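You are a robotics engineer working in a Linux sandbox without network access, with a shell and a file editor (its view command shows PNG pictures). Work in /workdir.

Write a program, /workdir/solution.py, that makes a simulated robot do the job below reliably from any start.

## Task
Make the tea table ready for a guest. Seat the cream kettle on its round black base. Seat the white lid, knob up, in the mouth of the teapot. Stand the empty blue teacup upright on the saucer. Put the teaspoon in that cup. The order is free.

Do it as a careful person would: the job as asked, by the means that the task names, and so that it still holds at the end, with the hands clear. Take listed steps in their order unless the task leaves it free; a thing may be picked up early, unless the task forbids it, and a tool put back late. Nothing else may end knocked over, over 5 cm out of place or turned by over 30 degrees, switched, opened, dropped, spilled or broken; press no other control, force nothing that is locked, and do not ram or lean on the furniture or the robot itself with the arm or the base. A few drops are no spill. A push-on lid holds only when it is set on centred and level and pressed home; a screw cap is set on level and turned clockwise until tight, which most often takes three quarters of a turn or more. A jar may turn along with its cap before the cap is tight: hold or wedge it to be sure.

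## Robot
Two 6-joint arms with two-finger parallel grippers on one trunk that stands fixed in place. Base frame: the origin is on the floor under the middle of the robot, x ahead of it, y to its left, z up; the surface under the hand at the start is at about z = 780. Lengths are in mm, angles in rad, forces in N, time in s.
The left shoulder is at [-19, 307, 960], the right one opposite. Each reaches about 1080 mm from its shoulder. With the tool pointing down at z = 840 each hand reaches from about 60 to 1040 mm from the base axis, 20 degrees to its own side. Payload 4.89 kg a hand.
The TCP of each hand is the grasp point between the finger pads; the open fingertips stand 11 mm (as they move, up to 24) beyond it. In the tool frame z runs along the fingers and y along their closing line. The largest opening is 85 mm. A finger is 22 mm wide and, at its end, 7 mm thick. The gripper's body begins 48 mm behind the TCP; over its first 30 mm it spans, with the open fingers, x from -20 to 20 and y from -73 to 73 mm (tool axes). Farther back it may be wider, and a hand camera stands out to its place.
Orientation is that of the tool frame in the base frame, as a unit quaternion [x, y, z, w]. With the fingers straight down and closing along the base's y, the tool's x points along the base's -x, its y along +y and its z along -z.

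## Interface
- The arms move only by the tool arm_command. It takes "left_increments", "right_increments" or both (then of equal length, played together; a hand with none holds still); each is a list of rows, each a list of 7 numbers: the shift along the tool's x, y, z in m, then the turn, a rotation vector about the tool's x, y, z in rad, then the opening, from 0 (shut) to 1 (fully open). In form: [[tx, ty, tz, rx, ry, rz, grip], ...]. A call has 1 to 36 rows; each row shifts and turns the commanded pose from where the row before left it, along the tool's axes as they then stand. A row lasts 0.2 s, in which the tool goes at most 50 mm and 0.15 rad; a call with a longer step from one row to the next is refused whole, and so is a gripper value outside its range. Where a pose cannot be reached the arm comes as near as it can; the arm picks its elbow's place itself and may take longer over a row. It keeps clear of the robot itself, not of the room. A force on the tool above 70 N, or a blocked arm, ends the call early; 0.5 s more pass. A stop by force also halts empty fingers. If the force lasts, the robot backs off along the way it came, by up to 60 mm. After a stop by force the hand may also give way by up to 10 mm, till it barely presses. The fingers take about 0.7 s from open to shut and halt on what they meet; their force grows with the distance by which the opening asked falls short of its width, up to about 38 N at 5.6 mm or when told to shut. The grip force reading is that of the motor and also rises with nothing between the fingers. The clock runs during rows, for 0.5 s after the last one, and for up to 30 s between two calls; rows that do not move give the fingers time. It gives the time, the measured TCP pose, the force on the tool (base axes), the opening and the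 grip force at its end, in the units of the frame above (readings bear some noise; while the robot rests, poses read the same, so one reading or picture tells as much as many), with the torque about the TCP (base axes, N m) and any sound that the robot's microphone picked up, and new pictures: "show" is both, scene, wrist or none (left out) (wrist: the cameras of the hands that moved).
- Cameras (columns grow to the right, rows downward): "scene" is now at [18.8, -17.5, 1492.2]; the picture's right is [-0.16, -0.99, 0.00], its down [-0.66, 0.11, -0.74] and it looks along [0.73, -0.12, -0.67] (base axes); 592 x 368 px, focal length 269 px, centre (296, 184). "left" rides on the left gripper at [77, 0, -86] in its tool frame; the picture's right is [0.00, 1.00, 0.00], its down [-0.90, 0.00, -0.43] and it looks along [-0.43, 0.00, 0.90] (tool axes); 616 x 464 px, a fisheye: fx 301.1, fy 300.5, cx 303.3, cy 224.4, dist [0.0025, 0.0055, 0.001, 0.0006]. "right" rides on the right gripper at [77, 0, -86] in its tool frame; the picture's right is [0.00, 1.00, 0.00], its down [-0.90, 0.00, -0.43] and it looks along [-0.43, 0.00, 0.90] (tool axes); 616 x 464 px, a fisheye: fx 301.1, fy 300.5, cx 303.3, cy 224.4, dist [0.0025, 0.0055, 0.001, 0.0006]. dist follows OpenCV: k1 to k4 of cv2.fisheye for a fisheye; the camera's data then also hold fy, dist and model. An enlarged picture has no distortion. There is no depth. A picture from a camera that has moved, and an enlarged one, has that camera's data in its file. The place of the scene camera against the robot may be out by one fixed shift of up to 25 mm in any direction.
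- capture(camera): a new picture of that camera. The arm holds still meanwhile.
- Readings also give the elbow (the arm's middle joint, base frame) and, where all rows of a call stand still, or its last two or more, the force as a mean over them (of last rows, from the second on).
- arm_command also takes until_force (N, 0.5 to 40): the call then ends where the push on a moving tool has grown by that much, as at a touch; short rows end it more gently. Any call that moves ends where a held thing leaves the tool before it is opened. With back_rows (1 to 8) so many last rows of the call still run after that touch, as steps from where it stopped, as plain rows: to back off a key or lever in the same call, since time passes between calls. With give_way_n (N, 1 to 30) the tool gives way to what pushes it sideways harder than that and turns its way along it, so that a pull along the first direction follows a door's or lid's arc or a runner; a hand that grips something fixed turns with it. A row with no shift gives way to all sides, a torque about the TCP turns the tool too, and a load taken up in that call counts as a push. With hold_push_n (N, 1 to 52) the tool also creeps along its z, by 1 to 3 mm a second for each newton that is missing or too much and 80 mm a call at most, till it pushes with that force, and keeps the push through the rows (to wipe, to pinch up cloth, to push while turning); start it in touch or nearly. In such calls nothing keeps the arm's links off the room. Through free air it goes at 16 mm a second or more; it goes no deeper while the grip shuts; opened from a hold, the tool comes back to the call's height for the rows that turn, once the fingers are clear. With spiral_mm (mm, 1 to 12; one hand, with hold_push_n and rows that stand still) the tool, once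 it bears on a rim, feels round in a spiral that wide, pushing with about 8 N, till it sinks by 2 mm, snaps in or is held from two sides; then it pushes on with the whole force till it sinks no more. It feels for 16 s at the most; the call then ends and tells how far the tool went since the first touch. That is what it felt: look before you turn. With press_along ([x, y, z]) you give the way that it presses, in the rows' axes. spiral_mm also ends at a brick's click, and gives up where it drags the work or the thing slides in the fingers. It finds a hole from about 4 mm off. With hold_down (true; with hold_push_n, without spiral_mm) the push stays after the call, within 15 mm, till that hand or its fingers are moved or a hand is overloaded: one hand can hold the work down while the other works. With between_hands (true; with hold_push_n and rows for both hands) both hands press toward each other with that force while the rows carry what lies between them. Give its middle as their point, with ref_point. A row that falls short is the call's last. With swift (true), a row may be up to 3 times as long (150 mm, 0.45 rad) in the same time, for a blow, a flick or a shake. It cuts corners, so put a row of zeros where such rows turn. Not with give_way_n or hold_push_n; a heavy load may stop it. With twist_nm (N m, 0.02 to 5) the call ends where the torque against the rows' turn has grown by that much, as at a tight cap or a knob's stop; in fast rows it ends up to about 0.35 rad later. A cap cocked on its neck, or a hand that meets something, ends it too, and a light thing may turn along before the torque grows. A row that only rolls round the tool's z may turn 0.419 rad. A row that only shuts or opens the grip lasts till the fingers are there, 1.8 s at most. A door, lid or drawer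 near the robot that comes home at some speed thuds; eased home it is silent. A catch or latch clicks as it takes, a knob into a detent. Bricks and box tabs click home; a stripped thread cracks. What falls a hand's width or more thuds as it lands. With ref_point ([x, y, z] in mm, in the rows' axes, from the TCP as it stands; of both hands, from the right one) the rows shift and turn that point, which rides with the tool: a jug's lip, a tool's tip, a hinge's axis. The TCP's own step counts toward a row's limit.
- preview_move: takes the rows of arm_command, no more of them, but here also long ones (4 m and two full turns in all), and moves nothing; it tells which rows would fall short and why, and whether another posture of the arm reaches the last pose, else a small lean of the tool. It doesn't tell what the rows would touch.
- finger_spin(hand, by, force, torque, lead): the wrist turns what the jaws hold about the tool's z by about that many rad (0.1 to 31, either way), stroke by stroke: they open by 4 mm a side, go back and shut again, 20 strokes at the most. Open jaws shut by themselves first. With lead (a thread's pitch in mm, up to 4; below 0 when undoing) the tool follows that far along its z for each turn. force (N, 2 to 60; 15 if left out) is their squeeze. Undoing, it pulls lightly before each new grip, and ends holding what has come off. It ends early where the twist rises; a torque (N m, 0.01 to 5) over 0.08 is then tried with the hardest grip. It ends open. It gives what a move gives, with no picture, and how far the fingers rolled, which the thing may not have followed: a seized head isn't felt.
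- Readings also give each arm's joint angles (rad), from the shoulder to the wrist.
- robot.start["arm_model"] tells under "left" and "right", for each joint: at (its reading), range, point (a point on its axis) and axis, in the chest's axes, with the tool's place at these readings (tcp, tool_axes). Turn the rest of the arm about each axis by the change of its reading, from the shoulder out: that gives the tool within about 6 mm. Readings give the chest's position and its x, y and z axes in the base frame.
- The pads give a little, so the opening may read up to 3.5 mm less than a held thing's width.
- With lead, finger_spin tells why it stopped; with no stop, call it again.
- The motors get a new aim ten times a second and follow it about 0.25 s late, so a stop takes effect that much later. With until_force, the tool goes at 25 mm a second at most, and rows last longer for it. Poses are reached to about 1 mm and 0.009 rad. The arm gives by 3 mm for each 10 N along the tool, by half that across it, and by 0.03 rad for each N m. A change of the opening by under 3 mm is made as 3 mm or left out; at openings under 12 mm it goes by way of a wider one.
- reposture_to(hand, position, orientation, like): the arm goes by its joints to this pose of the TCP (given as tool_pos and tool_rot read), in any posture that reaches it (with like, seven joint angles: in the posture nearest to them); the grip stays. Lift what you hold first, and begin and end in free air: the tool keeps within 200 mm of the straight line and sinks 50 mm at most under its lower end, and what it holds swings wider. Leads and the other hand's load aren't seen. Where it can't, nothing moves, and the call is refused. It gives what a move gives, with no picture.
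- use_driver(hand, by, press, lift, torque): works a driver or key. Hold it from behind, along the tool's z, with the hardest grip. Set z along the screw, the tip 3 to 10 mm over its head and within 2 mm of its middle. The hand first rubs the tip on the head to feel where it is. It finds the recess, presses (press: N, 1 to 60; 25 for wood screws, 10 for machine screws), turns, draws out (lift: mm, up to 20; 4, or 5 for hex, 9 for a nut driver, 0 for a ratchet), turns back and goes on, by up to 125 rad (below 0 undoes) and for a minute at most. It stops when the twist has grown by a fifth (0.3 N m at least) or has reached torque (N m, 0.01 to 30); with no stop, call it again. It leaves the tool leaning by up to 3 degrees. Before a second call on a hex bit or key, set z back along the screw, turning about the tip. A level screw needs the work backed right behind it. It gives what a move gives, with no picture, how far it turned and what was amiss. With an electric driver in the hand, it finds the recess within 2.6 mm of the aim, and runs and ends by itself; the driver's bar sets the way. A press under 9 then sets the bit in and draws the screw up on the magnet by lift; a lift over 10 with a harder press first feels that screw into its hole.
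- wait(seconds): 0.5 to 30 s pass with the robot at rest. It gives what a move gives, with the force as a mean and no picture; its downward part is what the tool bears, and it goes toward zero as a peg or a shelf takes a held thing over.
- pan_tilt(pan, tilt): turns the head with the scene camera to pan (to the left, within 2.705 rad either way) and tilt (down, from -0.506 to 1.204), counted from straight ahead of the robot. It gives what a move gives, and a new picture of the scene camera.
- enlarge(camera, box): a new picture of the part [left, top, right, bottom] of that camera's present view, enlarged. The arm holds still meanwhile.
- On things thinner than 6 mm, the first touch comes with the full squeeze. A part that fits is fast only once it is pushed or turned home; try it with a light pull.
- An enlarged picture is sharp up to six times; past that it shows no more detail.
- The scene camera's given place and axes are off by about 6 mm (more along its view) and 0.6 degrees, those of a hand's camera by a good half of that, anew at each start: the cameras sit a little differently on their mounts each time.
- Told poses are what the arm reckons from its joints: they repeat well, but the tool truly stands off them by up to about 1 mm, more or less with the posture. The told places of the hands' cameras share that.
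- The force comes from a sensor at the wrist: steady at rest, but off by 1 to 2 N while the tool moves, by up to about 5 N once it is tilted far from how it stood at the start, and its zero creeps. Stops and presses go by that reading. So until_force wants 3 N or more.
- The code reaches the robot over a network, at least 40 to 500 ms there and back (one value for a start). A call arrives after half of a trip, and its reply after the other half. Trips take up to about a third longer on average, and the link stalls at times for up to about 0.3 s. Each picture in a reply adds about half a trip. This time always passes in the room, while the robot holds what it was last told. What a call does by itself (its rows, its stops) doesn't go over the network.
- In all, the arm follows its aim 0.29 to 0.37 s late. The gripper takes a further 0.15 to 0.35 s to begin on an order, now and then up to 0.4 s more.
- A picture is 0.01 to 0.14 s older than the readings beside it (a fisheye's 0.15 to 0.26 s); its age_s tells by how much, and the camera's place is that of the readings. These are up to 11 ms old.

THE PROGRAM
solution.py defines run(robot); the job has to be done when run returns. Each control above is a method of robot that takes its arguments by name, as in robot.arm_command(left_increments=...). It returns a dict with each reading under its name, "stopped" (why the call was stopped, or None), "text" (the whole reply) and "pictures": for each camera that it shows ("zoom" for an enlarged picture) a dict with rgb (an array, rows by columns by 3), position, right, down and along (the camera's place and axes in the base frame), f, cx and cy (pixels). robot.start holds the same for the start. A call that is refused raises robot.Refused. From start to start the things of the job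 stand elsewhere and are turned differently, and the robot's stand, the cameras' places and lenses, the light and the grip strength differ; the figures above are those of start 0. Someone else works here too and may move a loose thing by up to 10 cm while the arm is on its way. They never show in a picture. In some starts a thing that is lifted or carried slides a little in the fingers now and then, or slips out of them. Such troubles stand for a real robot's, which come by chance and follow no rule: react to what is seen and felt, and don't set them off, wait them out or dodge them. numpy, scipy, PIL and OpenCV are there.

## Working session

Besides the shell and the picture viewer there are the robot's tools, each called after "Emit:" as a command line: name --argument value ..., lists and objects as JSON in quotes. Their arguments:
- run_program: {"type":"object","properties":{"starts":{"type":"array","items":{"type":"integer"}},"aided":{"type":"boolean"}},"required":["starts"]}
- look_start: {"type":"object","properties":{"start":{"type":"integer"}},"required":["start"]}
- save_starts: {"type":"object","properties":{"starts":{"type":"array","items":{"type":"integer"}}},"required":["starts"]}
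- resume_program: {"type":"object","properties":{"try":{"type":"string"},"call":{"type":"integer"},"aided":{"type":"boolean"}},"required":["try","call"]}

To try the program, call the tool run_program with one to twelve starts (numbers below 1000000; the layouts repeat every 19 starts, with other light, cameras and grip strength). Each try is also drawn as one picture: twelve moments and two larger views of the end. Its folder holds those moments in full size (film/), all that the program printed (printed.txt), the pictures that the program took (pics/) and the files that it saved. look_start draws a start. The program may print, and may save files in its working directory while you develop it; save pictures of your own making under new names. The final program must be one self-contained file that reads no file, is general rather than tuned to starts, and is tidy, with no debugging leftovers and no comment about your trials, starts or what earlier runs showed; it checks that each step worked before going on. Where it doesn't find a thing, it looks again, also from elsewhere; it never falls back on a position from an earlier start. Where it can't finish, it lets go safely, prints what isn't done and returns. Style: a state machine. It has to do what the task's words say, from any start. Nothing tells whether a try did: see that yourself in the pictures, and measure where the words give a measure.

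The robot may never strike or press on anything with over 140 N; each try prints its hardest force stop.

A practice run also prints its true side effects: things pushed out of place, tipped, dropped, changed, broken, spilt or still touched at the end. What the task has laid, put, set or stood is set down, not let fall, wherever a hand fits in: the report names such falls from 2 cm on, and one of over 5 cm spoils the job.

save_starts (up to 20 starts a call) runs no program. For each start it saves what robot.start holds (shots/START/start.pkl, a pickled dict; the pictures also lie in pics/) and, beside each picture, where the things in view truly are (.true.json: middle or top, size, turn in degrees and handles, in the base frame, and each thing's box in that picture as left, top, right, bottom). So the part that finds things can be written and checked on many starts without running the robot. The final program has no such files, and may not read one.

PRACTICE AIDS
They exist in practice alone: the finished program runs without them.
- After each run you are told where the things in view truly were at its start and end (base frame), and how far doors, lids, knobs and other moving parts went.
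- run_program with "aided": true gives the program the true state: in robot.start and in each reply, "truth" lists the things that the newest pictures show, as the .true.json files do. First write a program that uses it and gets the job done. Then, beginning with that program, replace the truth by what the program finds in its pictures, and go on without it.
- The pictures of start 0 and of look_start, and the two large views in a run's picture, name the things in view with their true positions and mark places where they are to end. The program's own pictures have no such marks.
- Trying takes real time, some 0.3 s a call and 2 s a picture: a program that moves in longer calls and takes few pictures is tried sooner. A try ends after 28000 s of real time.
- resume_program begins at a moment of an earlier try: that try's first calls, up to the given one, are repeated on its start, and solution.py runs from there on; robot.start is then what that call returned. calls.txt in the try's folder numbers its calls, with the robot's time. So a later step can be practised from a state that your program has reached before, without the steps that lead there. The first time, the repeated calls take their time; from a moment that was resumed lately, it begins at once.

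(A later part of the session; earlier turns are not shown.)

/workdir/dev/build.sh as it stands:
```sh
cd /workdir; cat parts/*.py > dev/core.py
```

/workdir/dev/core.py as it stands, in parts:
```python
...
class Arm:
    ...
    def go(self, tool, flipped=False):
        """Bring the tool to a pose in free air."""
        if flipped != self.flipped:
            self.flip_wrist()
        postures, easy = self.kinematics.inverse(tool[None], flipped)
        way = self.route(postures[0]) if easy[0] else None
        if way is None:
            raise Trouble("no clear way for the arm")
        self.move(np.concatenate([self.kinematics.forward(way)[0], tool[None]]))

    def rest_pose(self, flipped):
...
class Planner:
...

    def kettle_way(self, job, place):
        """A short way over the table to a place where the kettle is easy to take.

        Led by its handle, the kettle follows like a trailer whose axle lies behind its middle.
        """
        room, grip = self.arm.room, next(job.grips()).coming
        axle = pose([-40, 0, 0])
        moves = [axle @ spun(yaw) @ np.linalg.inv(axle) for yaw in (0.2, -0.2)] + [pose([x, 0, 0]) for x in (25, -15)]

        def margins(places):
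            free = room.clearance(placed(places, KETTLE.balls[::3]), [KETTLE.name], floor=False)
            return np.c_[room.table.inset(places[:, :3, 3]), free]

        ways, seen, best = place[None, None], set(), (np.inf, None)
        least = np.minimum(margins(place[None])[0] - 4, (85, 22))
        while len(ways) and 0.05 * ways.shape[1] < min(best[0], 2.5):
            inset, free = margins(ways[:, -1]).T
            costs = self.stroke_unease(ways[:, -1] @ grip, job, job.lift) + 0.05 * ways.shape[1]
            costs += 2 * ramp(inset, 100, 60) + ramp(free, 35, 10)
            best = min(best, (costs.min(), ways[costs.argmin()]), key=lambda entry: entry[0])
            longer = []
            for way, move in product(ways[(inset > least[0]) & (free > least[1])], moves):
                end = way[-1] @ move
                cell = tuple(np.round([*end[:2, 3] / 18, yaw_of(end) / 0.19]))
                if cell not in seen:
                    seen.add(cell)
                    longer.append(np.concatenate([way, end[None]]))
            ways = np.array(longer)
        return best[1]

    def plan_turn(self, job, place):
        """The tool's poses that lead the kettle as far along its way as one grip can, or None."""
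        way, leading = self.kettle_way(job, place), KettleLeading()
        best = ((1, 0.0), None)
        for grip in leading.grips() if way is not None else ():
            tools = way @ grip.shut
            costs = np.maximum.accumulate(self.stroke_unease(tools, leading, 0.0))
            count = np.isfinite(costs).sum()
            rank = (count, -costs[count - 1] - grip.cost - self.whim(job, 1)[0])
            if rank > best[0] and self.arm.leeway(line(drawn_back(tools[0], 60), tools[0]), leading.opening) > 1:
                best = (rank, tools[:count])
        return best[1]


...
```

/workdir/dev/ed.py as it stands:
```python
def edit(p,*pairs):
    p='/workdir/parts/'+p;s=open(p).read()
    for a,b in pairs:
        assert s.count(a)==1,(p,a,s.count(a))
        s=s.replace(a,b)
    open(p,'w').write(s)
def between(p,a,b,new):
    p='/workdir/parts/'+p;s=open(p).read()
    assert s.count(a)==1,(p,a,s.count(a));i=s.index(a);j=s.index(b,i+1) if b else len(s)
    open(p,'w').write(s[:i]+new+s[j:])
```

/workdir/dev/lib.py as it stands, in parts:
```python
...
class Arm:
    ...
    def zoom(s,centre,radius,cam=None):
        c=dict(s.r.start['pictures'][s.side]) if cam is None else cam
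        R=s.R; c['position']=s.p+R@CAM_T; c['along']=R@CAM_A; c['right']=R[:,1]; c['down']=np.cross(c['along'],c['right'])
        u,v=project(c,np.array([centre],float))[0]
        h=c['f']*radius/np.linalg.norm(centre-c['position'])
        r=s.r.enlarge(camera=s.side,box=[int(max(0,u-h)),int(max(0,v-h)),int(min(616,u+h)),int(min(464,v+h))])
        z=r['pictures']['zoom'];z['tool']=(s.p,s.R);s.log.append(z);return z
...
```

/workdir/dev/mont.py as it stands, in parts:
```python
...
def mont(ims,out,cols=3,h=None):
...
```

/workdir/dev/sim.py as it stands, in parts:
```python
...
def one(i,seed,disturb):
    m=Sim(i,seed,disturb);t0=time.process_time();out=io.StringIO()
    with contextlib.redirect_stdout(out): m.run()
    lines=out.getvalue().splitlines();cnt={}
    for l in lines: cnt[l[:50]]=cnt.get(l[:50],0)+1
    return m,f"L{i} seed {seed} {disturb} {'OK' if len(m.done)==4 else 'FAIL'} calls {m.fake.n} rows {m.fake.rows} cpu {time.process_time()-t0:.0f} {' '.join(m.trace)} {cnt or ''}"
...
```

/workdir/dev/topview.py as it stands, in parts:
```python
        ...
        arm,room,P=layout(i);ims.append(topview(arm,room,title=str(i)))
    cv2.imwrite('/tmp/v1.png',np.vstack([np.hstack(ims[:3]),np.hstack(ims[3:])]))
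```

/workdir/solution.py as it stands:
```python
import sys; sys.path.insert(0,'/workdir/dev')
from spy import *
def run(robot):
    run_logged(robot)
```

View /tmp/v2.png

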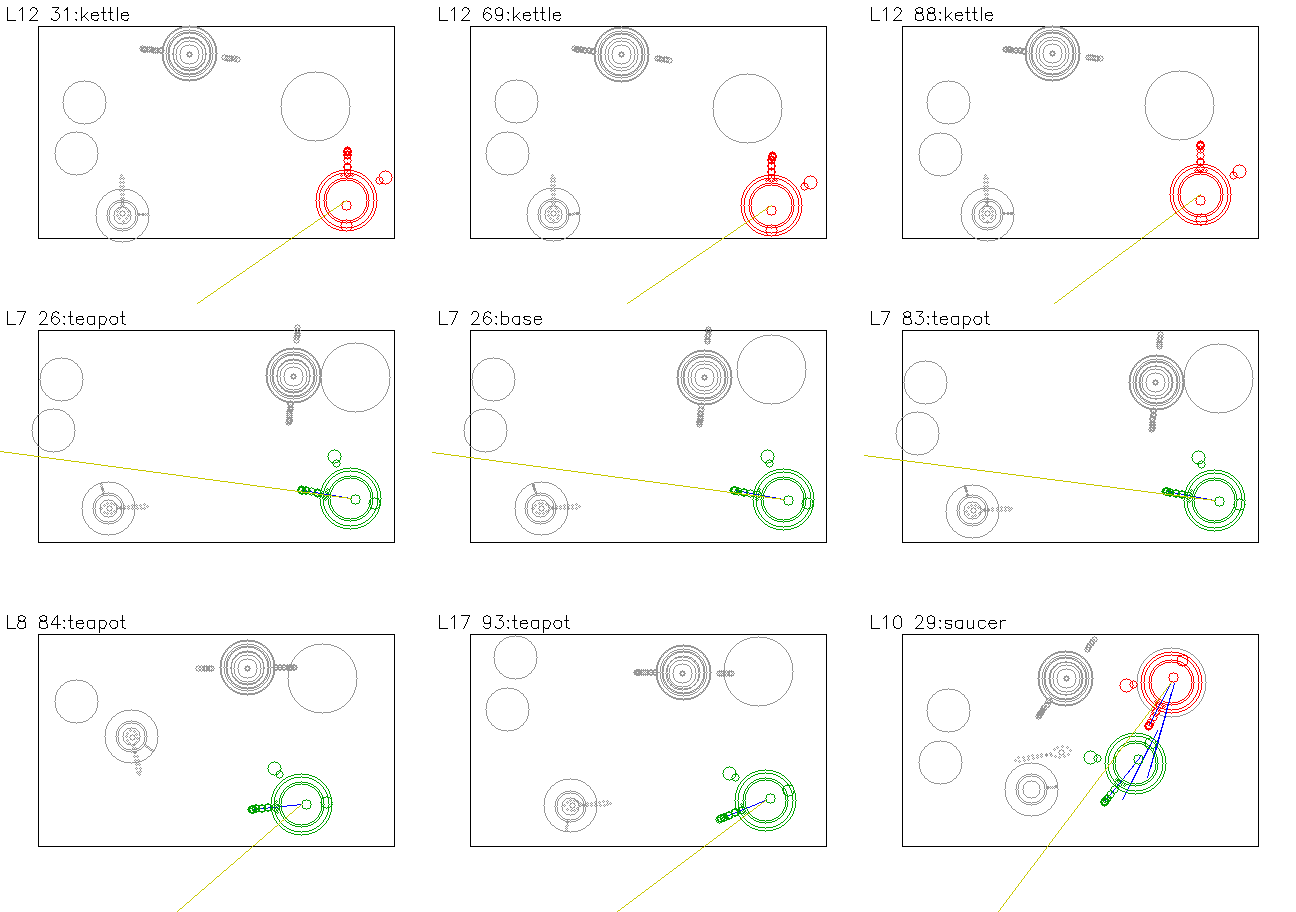

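```bash
cd /workdir && PYTHONPATH=dev python - <<'EOF'
from ed import *
edit('60_jobs.py',
("    def kettle_way(self, job, place):","    def kettle_way(self, job, place, wanted=(85, 22)):"),
("whose axle lies behind its middle.\n","whose axle lies behind its middle.\n        wanted: how far its middle is to stay from the table's edge, and its skin from other things.\n"),
("[0] - 4, (85, 22))","[0] - 4, wanted)"),
("        best = ((1, 0.0), None)\n","        if way is None:\n            way = self.kettle_way(job, place, (64, 10))\n        best = ((1, 0.0), None)\n"))
EOF
sh dev/build.sh; cat > /tmp/r3.py <<'EOF'
import sys; sys.path.insert(0,'/workdir/dev')
from sim import *
for a in sys.argv[1:]:
    seed,d=a.split(':');seed=int(seed);print(one(seed%19,seed,d)[1][:170])
EOF
OMP_NUM_THREADS=1 python /tmp/r3.py 31:kettle 50:kettle 69:kettle 88:kettle; cp dev/core.py solution.py; python -m pyflakes solution.py 2>&1 | head; awk 'length>120' solution.py | wc -l; wc solution.py
```

```text
L12 seed 31 kettle OK calls 124 rows 871 cpu 5 turn turn 
L12 seed 50 kettle OK calls 124 rows 886 cpu 5 turn turn 
L12 seed 69 kettle OK calls 125 rows 896 cpu 5 turn turn 
L12 seed 88 kettle OK calls 124 rows 867 cpu 5 turn turn 
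python3.13: No module named pyflakes
0
 1671  9782 81892 solution.py
```

Emit:
run_program --starts '[107,110,112,113,115]'

```text
start 107: the program ran to its end; ended at 449 s after 218 calls; force stops 0; side effects: none; picture: runs/023_start107/film.png
truly, at the start (base frame, mm): kettle middle [904.0, -597.0, 938.0], turned 45.0 degrees; kettle base middle [1018.0, -351.0, 851.0], turned 117.0 degrees; teapot lid middle [776.0, -509.0, 860.0], turned 144.0 degrees; teapot middle [889.0, -37.0, 899.0], turned 129.0 degrees; floral teacup middle [598.0, -346.0, 868.0], turned -54.0 degrees; floral saucer middle [486.0, -202.0, 849.0], turned 122.0 degrees; teaspoon middle [834.0, -237.0, 847.0], turned -133.0 degrees; floral teacup middle [511.0, -12.0, 868.0], turned 45.0 degrees; milk jug middle [617.0, 65.0, 890.0], turned 45.0 degrees; kettle lid middle [884.0, -616.0, 1039.0], turned to -0.0 degrees (shut 0.0, open 82.0); Q key middle [419.0, -654.0, 841.0], slid to -0.0 (shut 0.0, open 6.0); W key middle [404.0, -669.0, 841.0], slid to -0.0 (shut 0.0, open 6.0); A key middle [397.0, -644.0, 833.0], slid to -0.0 (shut 0.0, open 6.0); E key middle [389.0, -684.0, 841.0], slid to -0.0 (shut 0.0, open 6.0); S key middle [382.0, -658.0, 833.0], slid to -0.0 (shut 0.0, open 6.0); Z key middle [375.0, -633.0, 825.0], slid to -0.0 (shut 0.0, open 6.0)
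truly, at the end (base frame, mm): kettle middle [988.0, -343.0, 954.0], turned 165.0 degrees; kettle base middle [1018.0, -351.0, 851.0], turned 117.0 degrees; teapot lid middle [888.0, -34.0, 969.0], turned 153.0 degrees; teapot middle [889.0, -37.0, 899.0], turned 129.0 degrees; floral teacup middle [495.0, -210.0, 873.0], turned -48.0 degrees; floral saucer middle [486.0, -202.0, 849.0], turned 122.0 degrees; teaspoon middle [512.0, -179.0, 896.0], turned -136.0 degrees; floral teacup middle [916.0, -637.0, 1448.0], turned -136.0 degrees; milk jug middle [617.0, 65.0, 890.0], turned 45.0 degrees; kettle lid middle [1015.0, -351.0, 1055.0], turned to -0.0 degrees (shut 0.0, open 82.0); tea tin middle [805.0, -745.0, 1471.0], turned -134.0 degrees; floral teacup middle [511.0, -12.0, 868.0], turned 45.0 degrees
truly, parts that move: kettle lid turns from 0 (shut) to 82 (open) degrees: -0 at the start, -0 to -0 on the way, -0 at the end; Q key slides from 0 (shut) to 6 (open) mm: -0 at the start, -0 to -0 on the way, -0 at the end; W key slides from 0 (shut) to 6 (open) mm: -0 at the start, -0 to -0 on the way, -0 at the end; A key slides from 0 (shut) to 6 (open) mm: -0 at the start, -0 to -0 on the way, -0 at the end; E key slides from 0 (shut) to 6 (open) mm: -0 at the start, -0 to -0 on the way, -0 at the end; S key slides from 0 (shut) to 6 (open) mm: -0 at the start, -0 to -0 on the way, -0 at the end; Z key slides from 0 (shut) to 6 (open) mm: -0 at the start, -0 to -0 on the way, -0 at the end; kettle switch turns from 0 (shut) to 14 (open) degrees: -0 at the start, -0 to -0 on the way, 0 at the end
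set_down: the spoon is not seen in the fingers

start 110: the program ran to its end; ended at 397 s after 200 calls; force stops 0; side effects: none; picture: runs/023_start110/film.png
truly, at the start (base frame, mm): kettle middle [905.0, -558.0, 938.0], turned -70.0 degrees; kettle base middle [1090.0, -280.0, 851.0], turned -48.0 degrees; teapot lid middle [780.0, -394.0, 860.0], turned -144.0 degrees; teapot middle [917.0, -39.0, 899.0], turned -41.0 degrees; floral teacup middle [678.0, -317.0, 868.0], turned 57.0 degrees; floral saucer middle [419.0, -85.0, 849.0], turned -107.0 degrees; teaspoon middle [643.0, -194.0, 847.0], turned -142.0 degrees; floral teacup middle [599.0, 75.0, 868.0], turned 45.0 degrees; Q key middle [419.0, -654.0, 841.0], slid to -0.0 (shut 0.0, open 6.0); milk jug middle [705.0, 153.0, 890.0], turned 45.0 degrees; W key middle [404.0, -669.0, 841.0], slid to -0.0 (shut 0.0, open 6.0); A key middle [397.0, -643.0, 833.0], slid to -0.0 (shut 0.0, open 6.0); E key middle [390.0, -684.0, 841.0], slid to -0.0 (shut 0.0, open 6.0); S key middle [383.0, -658.0, 833.0], slid to -0.0 (shut 0.0, open 6.0); Z key middle [375.0, -633.0, 825.0], slid to -0.0 (shut 0.0, open 6.0); R key middle [375.0, -699.0, 841.0], slid to -0.0 (shut 0.0, open 6.0)
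truly, at the end (base frame, mm): kettle middle [1064.0, -273.0, 954.0], turned 164.0 degrees; kettle base middle [1090.0, -280.0, 851.0], turned -48.0 degrees; teapot lid middle [921.0, -41.0, 969.0], turned -141.0 degrees; teapot middle [917.0, -39.0, 899.0], turned -41.0 degrees; floral teacup middle [424.0, -77.0, 873.0], turned 59.0 degrees; floral saucer middle [419.0, -85.0, 849.0], turned -107.0 degrees; teaspoon middle [450.0, -80.0, 896.0], turned -168.0 degrees; floral teacup middle [916.0, -637.0, 1448.0], turned -136.0 degrees; floral teacup middle [599.0, 75.0, 868.0], turned 45.0 degrees; tea tin middle [805.0, -745.0, 1471.0], turned -134.0 degrees; milk jug middle [705.0, 153.0, 890.0], turned 45.0 degrees
truly, parts that move: Q key slides from 0 (shut) to 6 (open) mm: -0 at the start, -0 to -0 on the way, -0 at the end; W key slides from 0 (shut) to 6 (open) mm: -0 at the start, -0 to -0 on the way, -0 at the end; A key slides from 0 (shut) to 6 (open) mm: -0 at the start, -0 to -0 on the way, -0 at the end; E key slides from 0 (shut) to 6 (open) mm: -0 at the start, -0 to -0 on the way, -0 at the end; S key slides from 0 (shut) to 6 (open) mm: -0 at the start, -0 to -0 on the way, -0 at the end; Z key slides from 0 (shut) to 6 (open) mm: -0 at the start, -0 to -0 on the way, -0 at the end; R key slides from 0 (shut) to 6 (open) mm: -0 at the start, -0 to -0 on the way, -0 at the end; D key slides from 0 (shut) to 6 (open) mm: -0 at the start, -0 to -0 on the way, -0 at the end
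grasp: the kettle has left the fingers

start 112: the program ran to its end; ended at 545 s after 288 calls; force stops 0; side effects: tea saucer was pushed out of place; picture: runs/023_start112/film.png
truly, at the start (base frame, mm): kettle middle [972.0, -550.0, 938.0], turned 43.0 degrees; kettle base middle [1117.0, -294.0, 851.0], turned -127.0 degrees; teapot lid middle [906.0, -243.0, 860.0], turned -12.0 degrees; teapot middle [961.0, -83.0, 899.0], turned 135.0 degrees; floral teacup middle [650.0, -339.0, 868.0], turned -149.0 degrees; floral saucer middle [548.0, -203.0, 849.0], turned -56.0 degrees; teaspoon middle [672.0, -39.0, 847.0], turned 127.0 degrees; floral teacup middle [603.0, 80.0, 868.0], turned 45.0 degrees; Q key middle [419.0, -654.0, 841.0], slid to -0.0 (shut 0.0, open 6.0); A key middle [397.0, -644.0, 833.0], slid to -0.0 (shut 0.0, open 6.0); Z key middle [375.0, -633.0, 825.0], slid to -0.0 (shut 0.0, open 6.0); W key middle [404.0, -669.0, 841.0], slid to -0.0 (shut 0.0, open 6.0); milk jug middle [709.0, 157.0, 890.0], turned 45.0 degrees; S key middle [382.0, -658.0, 833.0], slid to -0.0 (shut 0.0, open 6.0); X key middle [360.0, -648.0, 825.0], slid to -0.0 (shut 0.0, open 6.0); E key middle [389.0, -684.0, 841.0], slid to -0.0 (shut 0.0, open 6.0)
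truly, at the end (base frame, mm): kettle middle [1086.0, -285.0, 954.0], turned 164.0 degrees; kettle base middle [1117.0, -294.0, 851.0], turned -127.0 degrees; teapot lid middle [958.0, -80.0, 969.0], turned -12.0 degrees; teapot middle [961.0, -83.0, 899.0], turned 135.0 degrees; floral teacup middle [460.0, -157.0, 873.0], turned -165.0 degrees; floral saucer middle [472.0, -152.0, 849.0], turned -42.0 degrees; teaspoon middle [489.0, -184.0, 896.0], turned 123.0 degrees; floral teacup middle [916.0, -637.0, 1448.0], turned -136.0 degrees; floral teacup middle [603.0, 80.0, 868.0], turned 45.0 degrees; tea tin middle [805.0, -745.0, 1471.0], turned -134.0 degrees
truly, parts that move: Q key slides from 0 (shut) to 6 (open) mm: -0 at the start, -0 to -0 on the way, -0 at the end; A key slides from 0 (shut) to 6 (open) mm: -0 at the start, -0 to -0 on the way, -0 at the end; Z key slides from 0 (shut) to 6 (open) mm: -0 at the start, -0 to -0 on the way, -0 at the end; W key slides from 0 (shut) to 6 (open) mm: -0 at the start, -0 to -0 on the way, -0 at the end; S key slides from 0 (shut) to 6 (open) mm: -0 at the start, -0 to -0 on the way, -0 at the end; X key slides from 0 (shut) to 6 (open) mm: -0 at the start, -0 to -0 on the way, -0 at the end; E key slides from 0 (shut) to 6 (open) mm: -0 at the start, -0 to -0 on the way, -0 at the end; D key slides from 0 (shut) to 6 (open) mm: -0 at the start, -0 to -0 on the way, -0 at the end
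set_down: the cup did not come down to its seat
align: the cup is not seen in the fingers
grasp: a move was cut short (stopped in row 7 (right hand): the held thing left the tool; the commanded pose is now the measured one)
grasp: a move was cut short (stopped in row 7 (right hand): the held thing left the tool; the commanded pose is now the measured one)

start 113: the program ran to its end; ended at 402 s after 225 calls; force stops 0; side effects: none; picture: runs/023_start113/film.png
truly, at the start (base frame, mm): kettle middle [889.0, -574.0, 938.0], turned 156.0 degrees; kettle base middle [1044.0, -338.0, 851.0], turned -166.0 degrees; teapot lid middle [839.0, -218.0, 860.0], turned 64.0 degrees; teapot middle [885.0, -8.0, 899.0], turned 137.0 degrees; floral teacup middle [796.0, -386.0, 868.0], turned 136.0 degrees; floral saucer middle [503.0, -83.0, 849.0], turned 57.0 degrees; teaspoon middle [771.0, -163.0, 847.0], turned 45.0 degrees; floral teacup middle [595.0, 72.0, 868.0], turned 45.0 degrees; milk jug middle [701.0, 149.0, 890.0], turned 45.0 degrees; Q key middle [419.0, -654.0, 841.0], slid to -0.0 (shut 0.0, open 6.0); A key middle [397.0, -643.0, 833.0], slid to -0.0 (shut 0.0, open 6.0); Z key middle [375.0, -633.0, 825.0], slid to -0.0 (shut 0.0, open 6.0); W key middle [404.0, -669.0, 841.0], slid to -0.0 (shut 0.0, open 6.0); S key middle [383.0, -658.0, 833.0], slid to -0.0 (shut 0.0, open 6.0); X key middle [361.0, -648.0, 825.0], slid to -0.0 (shut 0.0, open 6.0); E key middle [390.0, -684.0, 841.0], slid to -0.0 (shut 0.0, open 6.0)
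truly, at the end (base frame, mm): kettle middle [1015.0, -323.0, 954.0], turned 150.0 degrees; kettle base middle [1044.0, -338.0, 851.0], turned -166.0 degrees; teapot lid middle [885.0, -6.0, 969.0], turned 65.0 degrees; teapot middle [885.0, -8.0, 899.0], turned 137.0 degrees; floral teacup middle [495.0, -75.0, 873.0], turned 134.0 degrees; floral saucer middle [503.0, -83.0, 849.0], turned 57.0 degrees; teaspoon middle [487.0, -113.0, 896.0], turned 62.0 degrees; floral teacup middle [916.0, -637.0, 1448.0], turned -136.0 degrees; floral teacup middle [595.0, 72.0, 868.0], turned 45.0 degrees; tea tin middle [805.0, -745.0, 1471.0], turned -134.0 degrees; milk jug middle [701.0, 149.0, 890.0], turned 45.0 degrees
truly, parts that move: Q key slides from 0 (shut) to 6 (open) mm: -0 at the start, -0 to -0 on the way, -0 at the end; A key slides from 0 (shut) to 6 (open) mm: -0 at the start, -0 to -0 on the way, -0 at the end; Z key slides from 0 (shut) to 6 (open) mm: -0 at the start, -0 to -0 on the way, -0 at the end; W key slides from 0 (shut) to 6 (open) mm: -0 at the start, -0 to -0 on the way, -0 at the end; S key slides from 0 (shut) to 6 (open) mm: -0 at the start, -0 to -0 on the way, -0 at the end; X key slides from 0 (shut) to 6 (open) mm: -0 at the start, -0 to -0 on the way, -0 at the end; E key slides from 0 (shut) to 6 (open) mm: -0 at the start, -0 to -0 on the way, -0 at the end; D key slides from 0 (shut) to 6 (open) mm: -0 at the start, -0 to -0 on the way, -0 at the end
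grasp: the fingers missed the cup
grasp: the fingers missed the spoon
grasp: the fingers missed the spoon
grasp: the fingers missed the spoon

start 115: the program ran to its end; ended at 461 s after 232 calls; force stops 0; side effects: none; picture: runs/023_start115/film.png
truly, at the start (base frame, mm): kettle middle [935.0, -606.0, 938.0], turned -115.0 degrees; kettle base middle [1021.0, -284.0, 851.0], turned -164.0 degrees; teapot lid middle [802.0, -395.0, 860.0], turned 116.0 degrees; teapot middle [780.0, 26.0, 899.0], turned -60.0 degrees; floral teacup middle [663.0, -334.0, 868.0], turned -46.0 degrees; floral saucer middle [467.0, -165.0, 849.0], turned 105.0 degrees; teaspoon middle [723.0, -206.0, 847.0], turned 131.0 degrees; Q key middle [419.0, -654.0, 841.0], slid to -0.0 (shut 0.0, open 6.0); A key middle [397.0, -643.0, 833.0], slid to -0.0 (shut 0.0, open 6.0); W key middle [404.0, -669.0, 841.0], slid to -0.0 (shut 0.0, open 6.0); S key middle [383.0, -658.0, 833.0], slid to -0.0 (shut 0.0, open 6.0); Z key middle [375.0, -633.0, 825.0], slid to -0.0 (shut 0.0, open 6.0); E key middle [390.0, -684.0, 841.0], slid to -0.0 (shut 0.0, open 6.0); X key middle [361.0, -648.0, 825.0], slid to -0.0 (shut 0.0, open 6.0); D key middle [368.0, -673.0, 833.0], slid to -0.0 (shut 0.0, open 6.0); floral teacup middle [510.0, 73.0, 868.0], turned 45.0 degrees
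truly, at the end (base frame, mm): kettle middle [989.0, -286.0, 954.0], turned -179.0 degrees; kettle base middle [1021.0, -284.0, 851.0], turned -164.0 degrees; teapot lid middle [783.0, 22.0, 969.0], turned 110.0 degrees; teapot middle [780.0, 26.0, 899.0], turned -60.0 degrees; floral teacup middle [472.0, -173.0, 873.0], turned -49.0 degrees; floral saucer middle [467.0, -165.0, 849.0], turned 105.0 degrees; teaspoon middle [498.0, -170.0, 896.0], turned 173.0 degrees; floral teacup middle [510.0, 73.0, 868.0], turned 45.0 degrees; floral teacup middle [916.0, -637.0, 1448.0], turned -136.0 degrees; milk jug middle [615.0, 150.0, 890.0], turned 45.0 degrees; tea tin middle [805.0, -745.0, 1471.0], turned -134.0 degrees; kettle lid middle [1017.0, -286.0, 1055.0], turned to -0.0 degrees (shut 0.0, open 82.0)
truly, parts that move: Q key slides from 0 (shut) to 6 (open) mm: -0 at the start, -0 to -0 on the way, -0 at the end; A key slides from 0 (shut) to 6 (open) mm: -0 at the start, -0 to -0 on the way, -0 at the end; W key slides from 0 (shut) to 6 (open) mm: -0 at the start, -0 to -0 on the way, -0 at the end; S key slides from 0 (shut) to 6 (open) mm: -0 at the start, -0 to -0 on the way, -0 at the end; Z key slides from 0 (shut) to 6 (open) mm: -0 at the start, -0 to -0 on the way, -0 at the end; E key slides from 0 (shut) to 6 (open) mm: -0 at the start, -0 to -0 on the way, -0 at the end; X key slides from 0 (shut) to 6 (open) mm: -0 at the start, -0 to -0 on the way, -0 at the end; D key slides from 0 (shut) to 6 (open) mm: -0 at the start, -0 to -0 on the way, -0 at the end
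grasp: a move was cut short (stopped in row 7 (right hand): the held thing left the tool; the commanded pose is now the measured one)
carry: a move was cut short (stopped in row 3 (right hand): the force on the tool changed by as much as was asked; the commanded pose now lies on the row's line, as far along as the tool got)
```

```bash
cd /workdir && for d in runs/023*; do echo "== $d"; cut -c1-200 $d/printed.txt | head -20; done
```

```text
== runs/023_start107
set_down: the spoon is not seen in the fingers
== runs/023_start110
grasp: the kettle has left the fingers
== runs/023_start112
set_down: the cup did not come down to its seat
align: the cup is not seen in the fingers
grasp: a move was cut short (stopped in row 7 (right hand): the held thing left the tool; the commanded pose is now the measured one)
grasp: a move was cut short (stopped in row 7 (right hand): the held thing left the tool; the commanded pose is now the measured one)
== runs/023_start113
grasp: the fingers missed the cup
grasp: the fingers missed the spoon
grasp: the fingers missed the spoon
grasp: the fingers missed the spoon
== runs/023_start115
grasp: a move was cut short (stopped in row 7 (right hand): the held thing left the tool; the commanded pose is now the measured one)
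carry: a move was cut short (stopped in row 3 (right hand): the force on the tool changed by as much as was asked; the commanded pose now lies on the row's line, as far along as the tool got)
```

View /workdir/runs/023_start112/film.png

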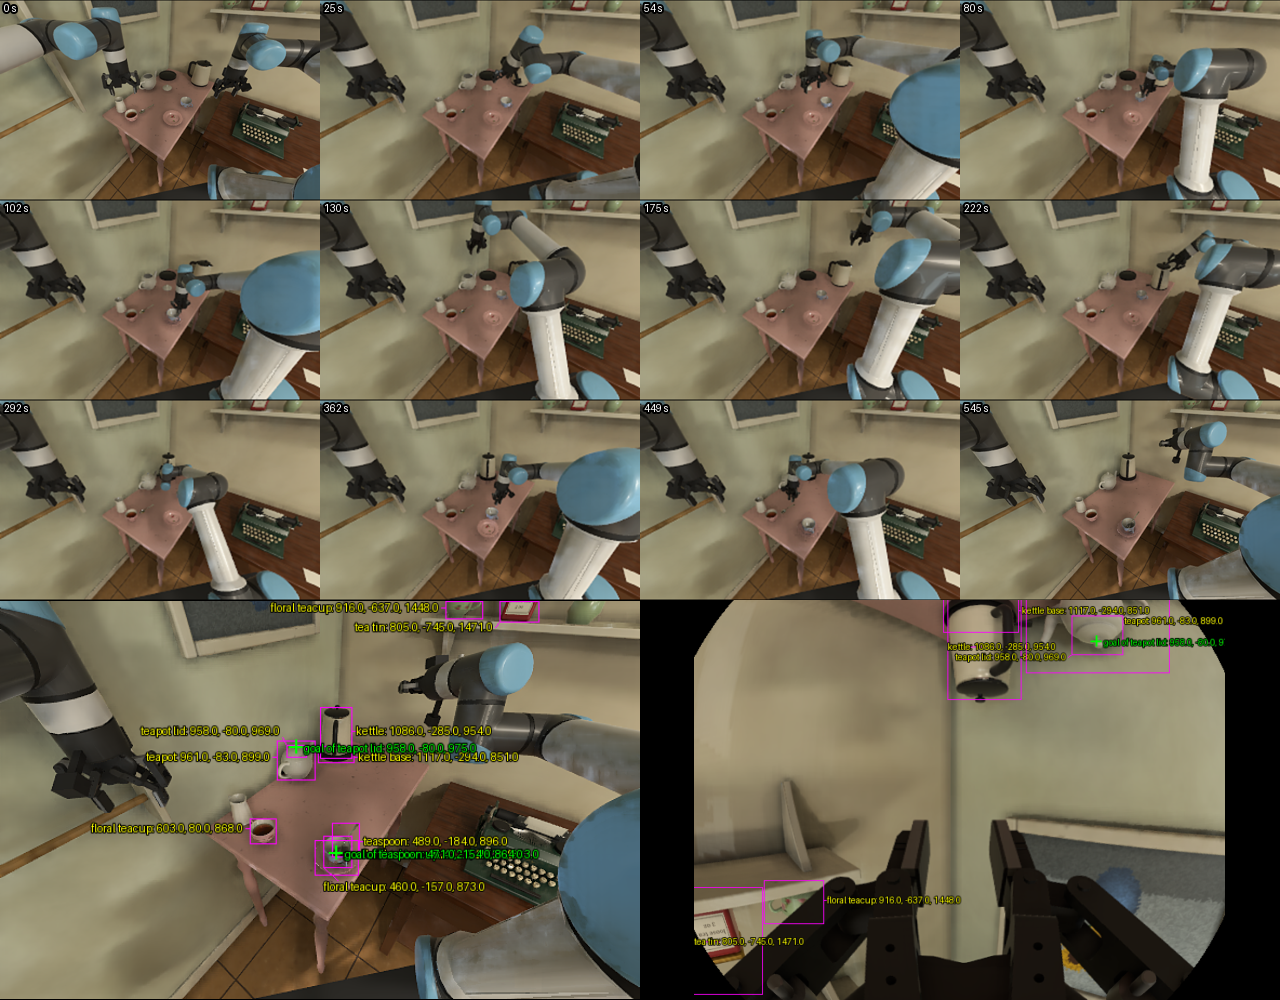

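```bash
cd /workdir && ls runs/023_start112/pics/*.png | head -24 | xargs -n1 basename | tr '\n' ' '; sed -n 30,75p runs/023_start112/calls.txt | awk '{printf "%s:%s:%s ",$1,$2,substr($4,1,3)}'; cat dev/mont.py
```

```text
000_left.png 000_right.png 000_scene.png 005_zoom.png 009_zoom.png 013_zoom.png 017_zoom.png 021_zoom.png 024_zoom.png 028_zoom.png 032_zoom.png 036_zoom.png 041_zoom.png 045_zoom.png 048_zoom.png 053_zoom.png 061_zoom.png 065_zoom.png 072_zoom.png 075_zoom.png 089_zoom.png 092_zoom.png 097_zoom.png 106_zoom.png 30:59.8:arm 31:61.1:wai 32:61.4:enl 33:63.7:arm 34:65.0:wai 35:65.3:enl 36:67.9:arm 37:69.1:wai 38:69.4:enl 39:71.4:arm 40:73.9:arm 41:75.2:wai 42:75.5:enl 43:79.7:arm 44:80.8:arm 45:82.5:arm 46:84.9:arm 47:86.1:wai 48:86.4:enl 49:89.5:arm 50:90.8:wai 51:91.1:enl 52:93.2:arm 53:95.5:arm 54:96.6:arm 55:99.1:arm 56:100.4:wai 57:100.7:enl 58:102.1:wai 59:102.4:enl 60:105.1:arm 61:108.3:arm 62:110.3:arm 63:111.4:arm 64:112.5:arm 65:114.0:arm 66:116.0:arm 67:119.3:arm 68:121.8:arm 69:123.0:wai 70:123.3:enl 71:125.9:arm 72:127.2:wai 73:127.5:enl 74:130.1:arm 75:132.8:arm import sys,cv2,numpy as np
def mont(ims,out,cols=3,h=None):
    ims=[cv2.imread(i) if isinstance(i,str) else i for i in ims]
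    if h: ims=[cv2.resize(i,(int(i.shape[1]*h/i.shape[0]),h),interpolation=cv2.INTER_AREA) for i in ims]
    H=max(i.shape[0] for i in ims);W=max(i.shape[1] for i in ims)
    P=[]
    for i in ims:
        p=np.zeros((H,W,3),np.uint8);p[:i.shape[0],:i.shape[1]]=i if i.ndim==3 else i[...,None];P.append(p)
    cols=min(cols,len(P))
    while len(P)%cols:P.append(np.zeros_like(P[0]))
    cv2.imwrite(out,np.vstack([np.hstack(P[k:k+cols]) for k in range(0,len(P),cols)]))
if __name__=='__main__':
    mont(sys.argv[4:],sys.argv[1],int(sys.argv[2]),int(sys.argv[3]) or None)
```

```bash
cd /workdir && cat > dev/pics.py <<'EOF'
"""montage of a run's zoom pictures between two times: python dev/pics.py 023_start112 t0 t1 [t0 t1 ...]"""
import sys,glob,cv2
from mont import mont
d='/workdir/runs/'+sys.argv[1];R=list(map(float,sys.argv[2:]))
calls=[l.split() for l in open(d+'/calls.txt') if 'enlarge' in l]
files=sorted(glob.glob(d+'/pics/*zoom.png'),key=lambda f:int(f.split('/')[-1].split('_')[0]));ims=[]
for c,f in zip(calls,files):
    if any(a<=float(c[1])<=b for a,b in zip(R[::2],R[1::2])):
        im=cv2.imread(f);s=min(320/im.shape[1],250/im.shape[0]);im=cv2.resize(im,None,fx=s,fy=s,interpolation=cv2.INTER_AREA);cv2.putText(im,f'#{c[0]} {c[1]}',(3,14),0,.5,(0,255,255),1);ims.append(im)
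mont(ims,'/tmp/v1.png',4)
EOF
cd dev; python pics.py 023_start112 85 124 335 400
```

```text
(no output)
```

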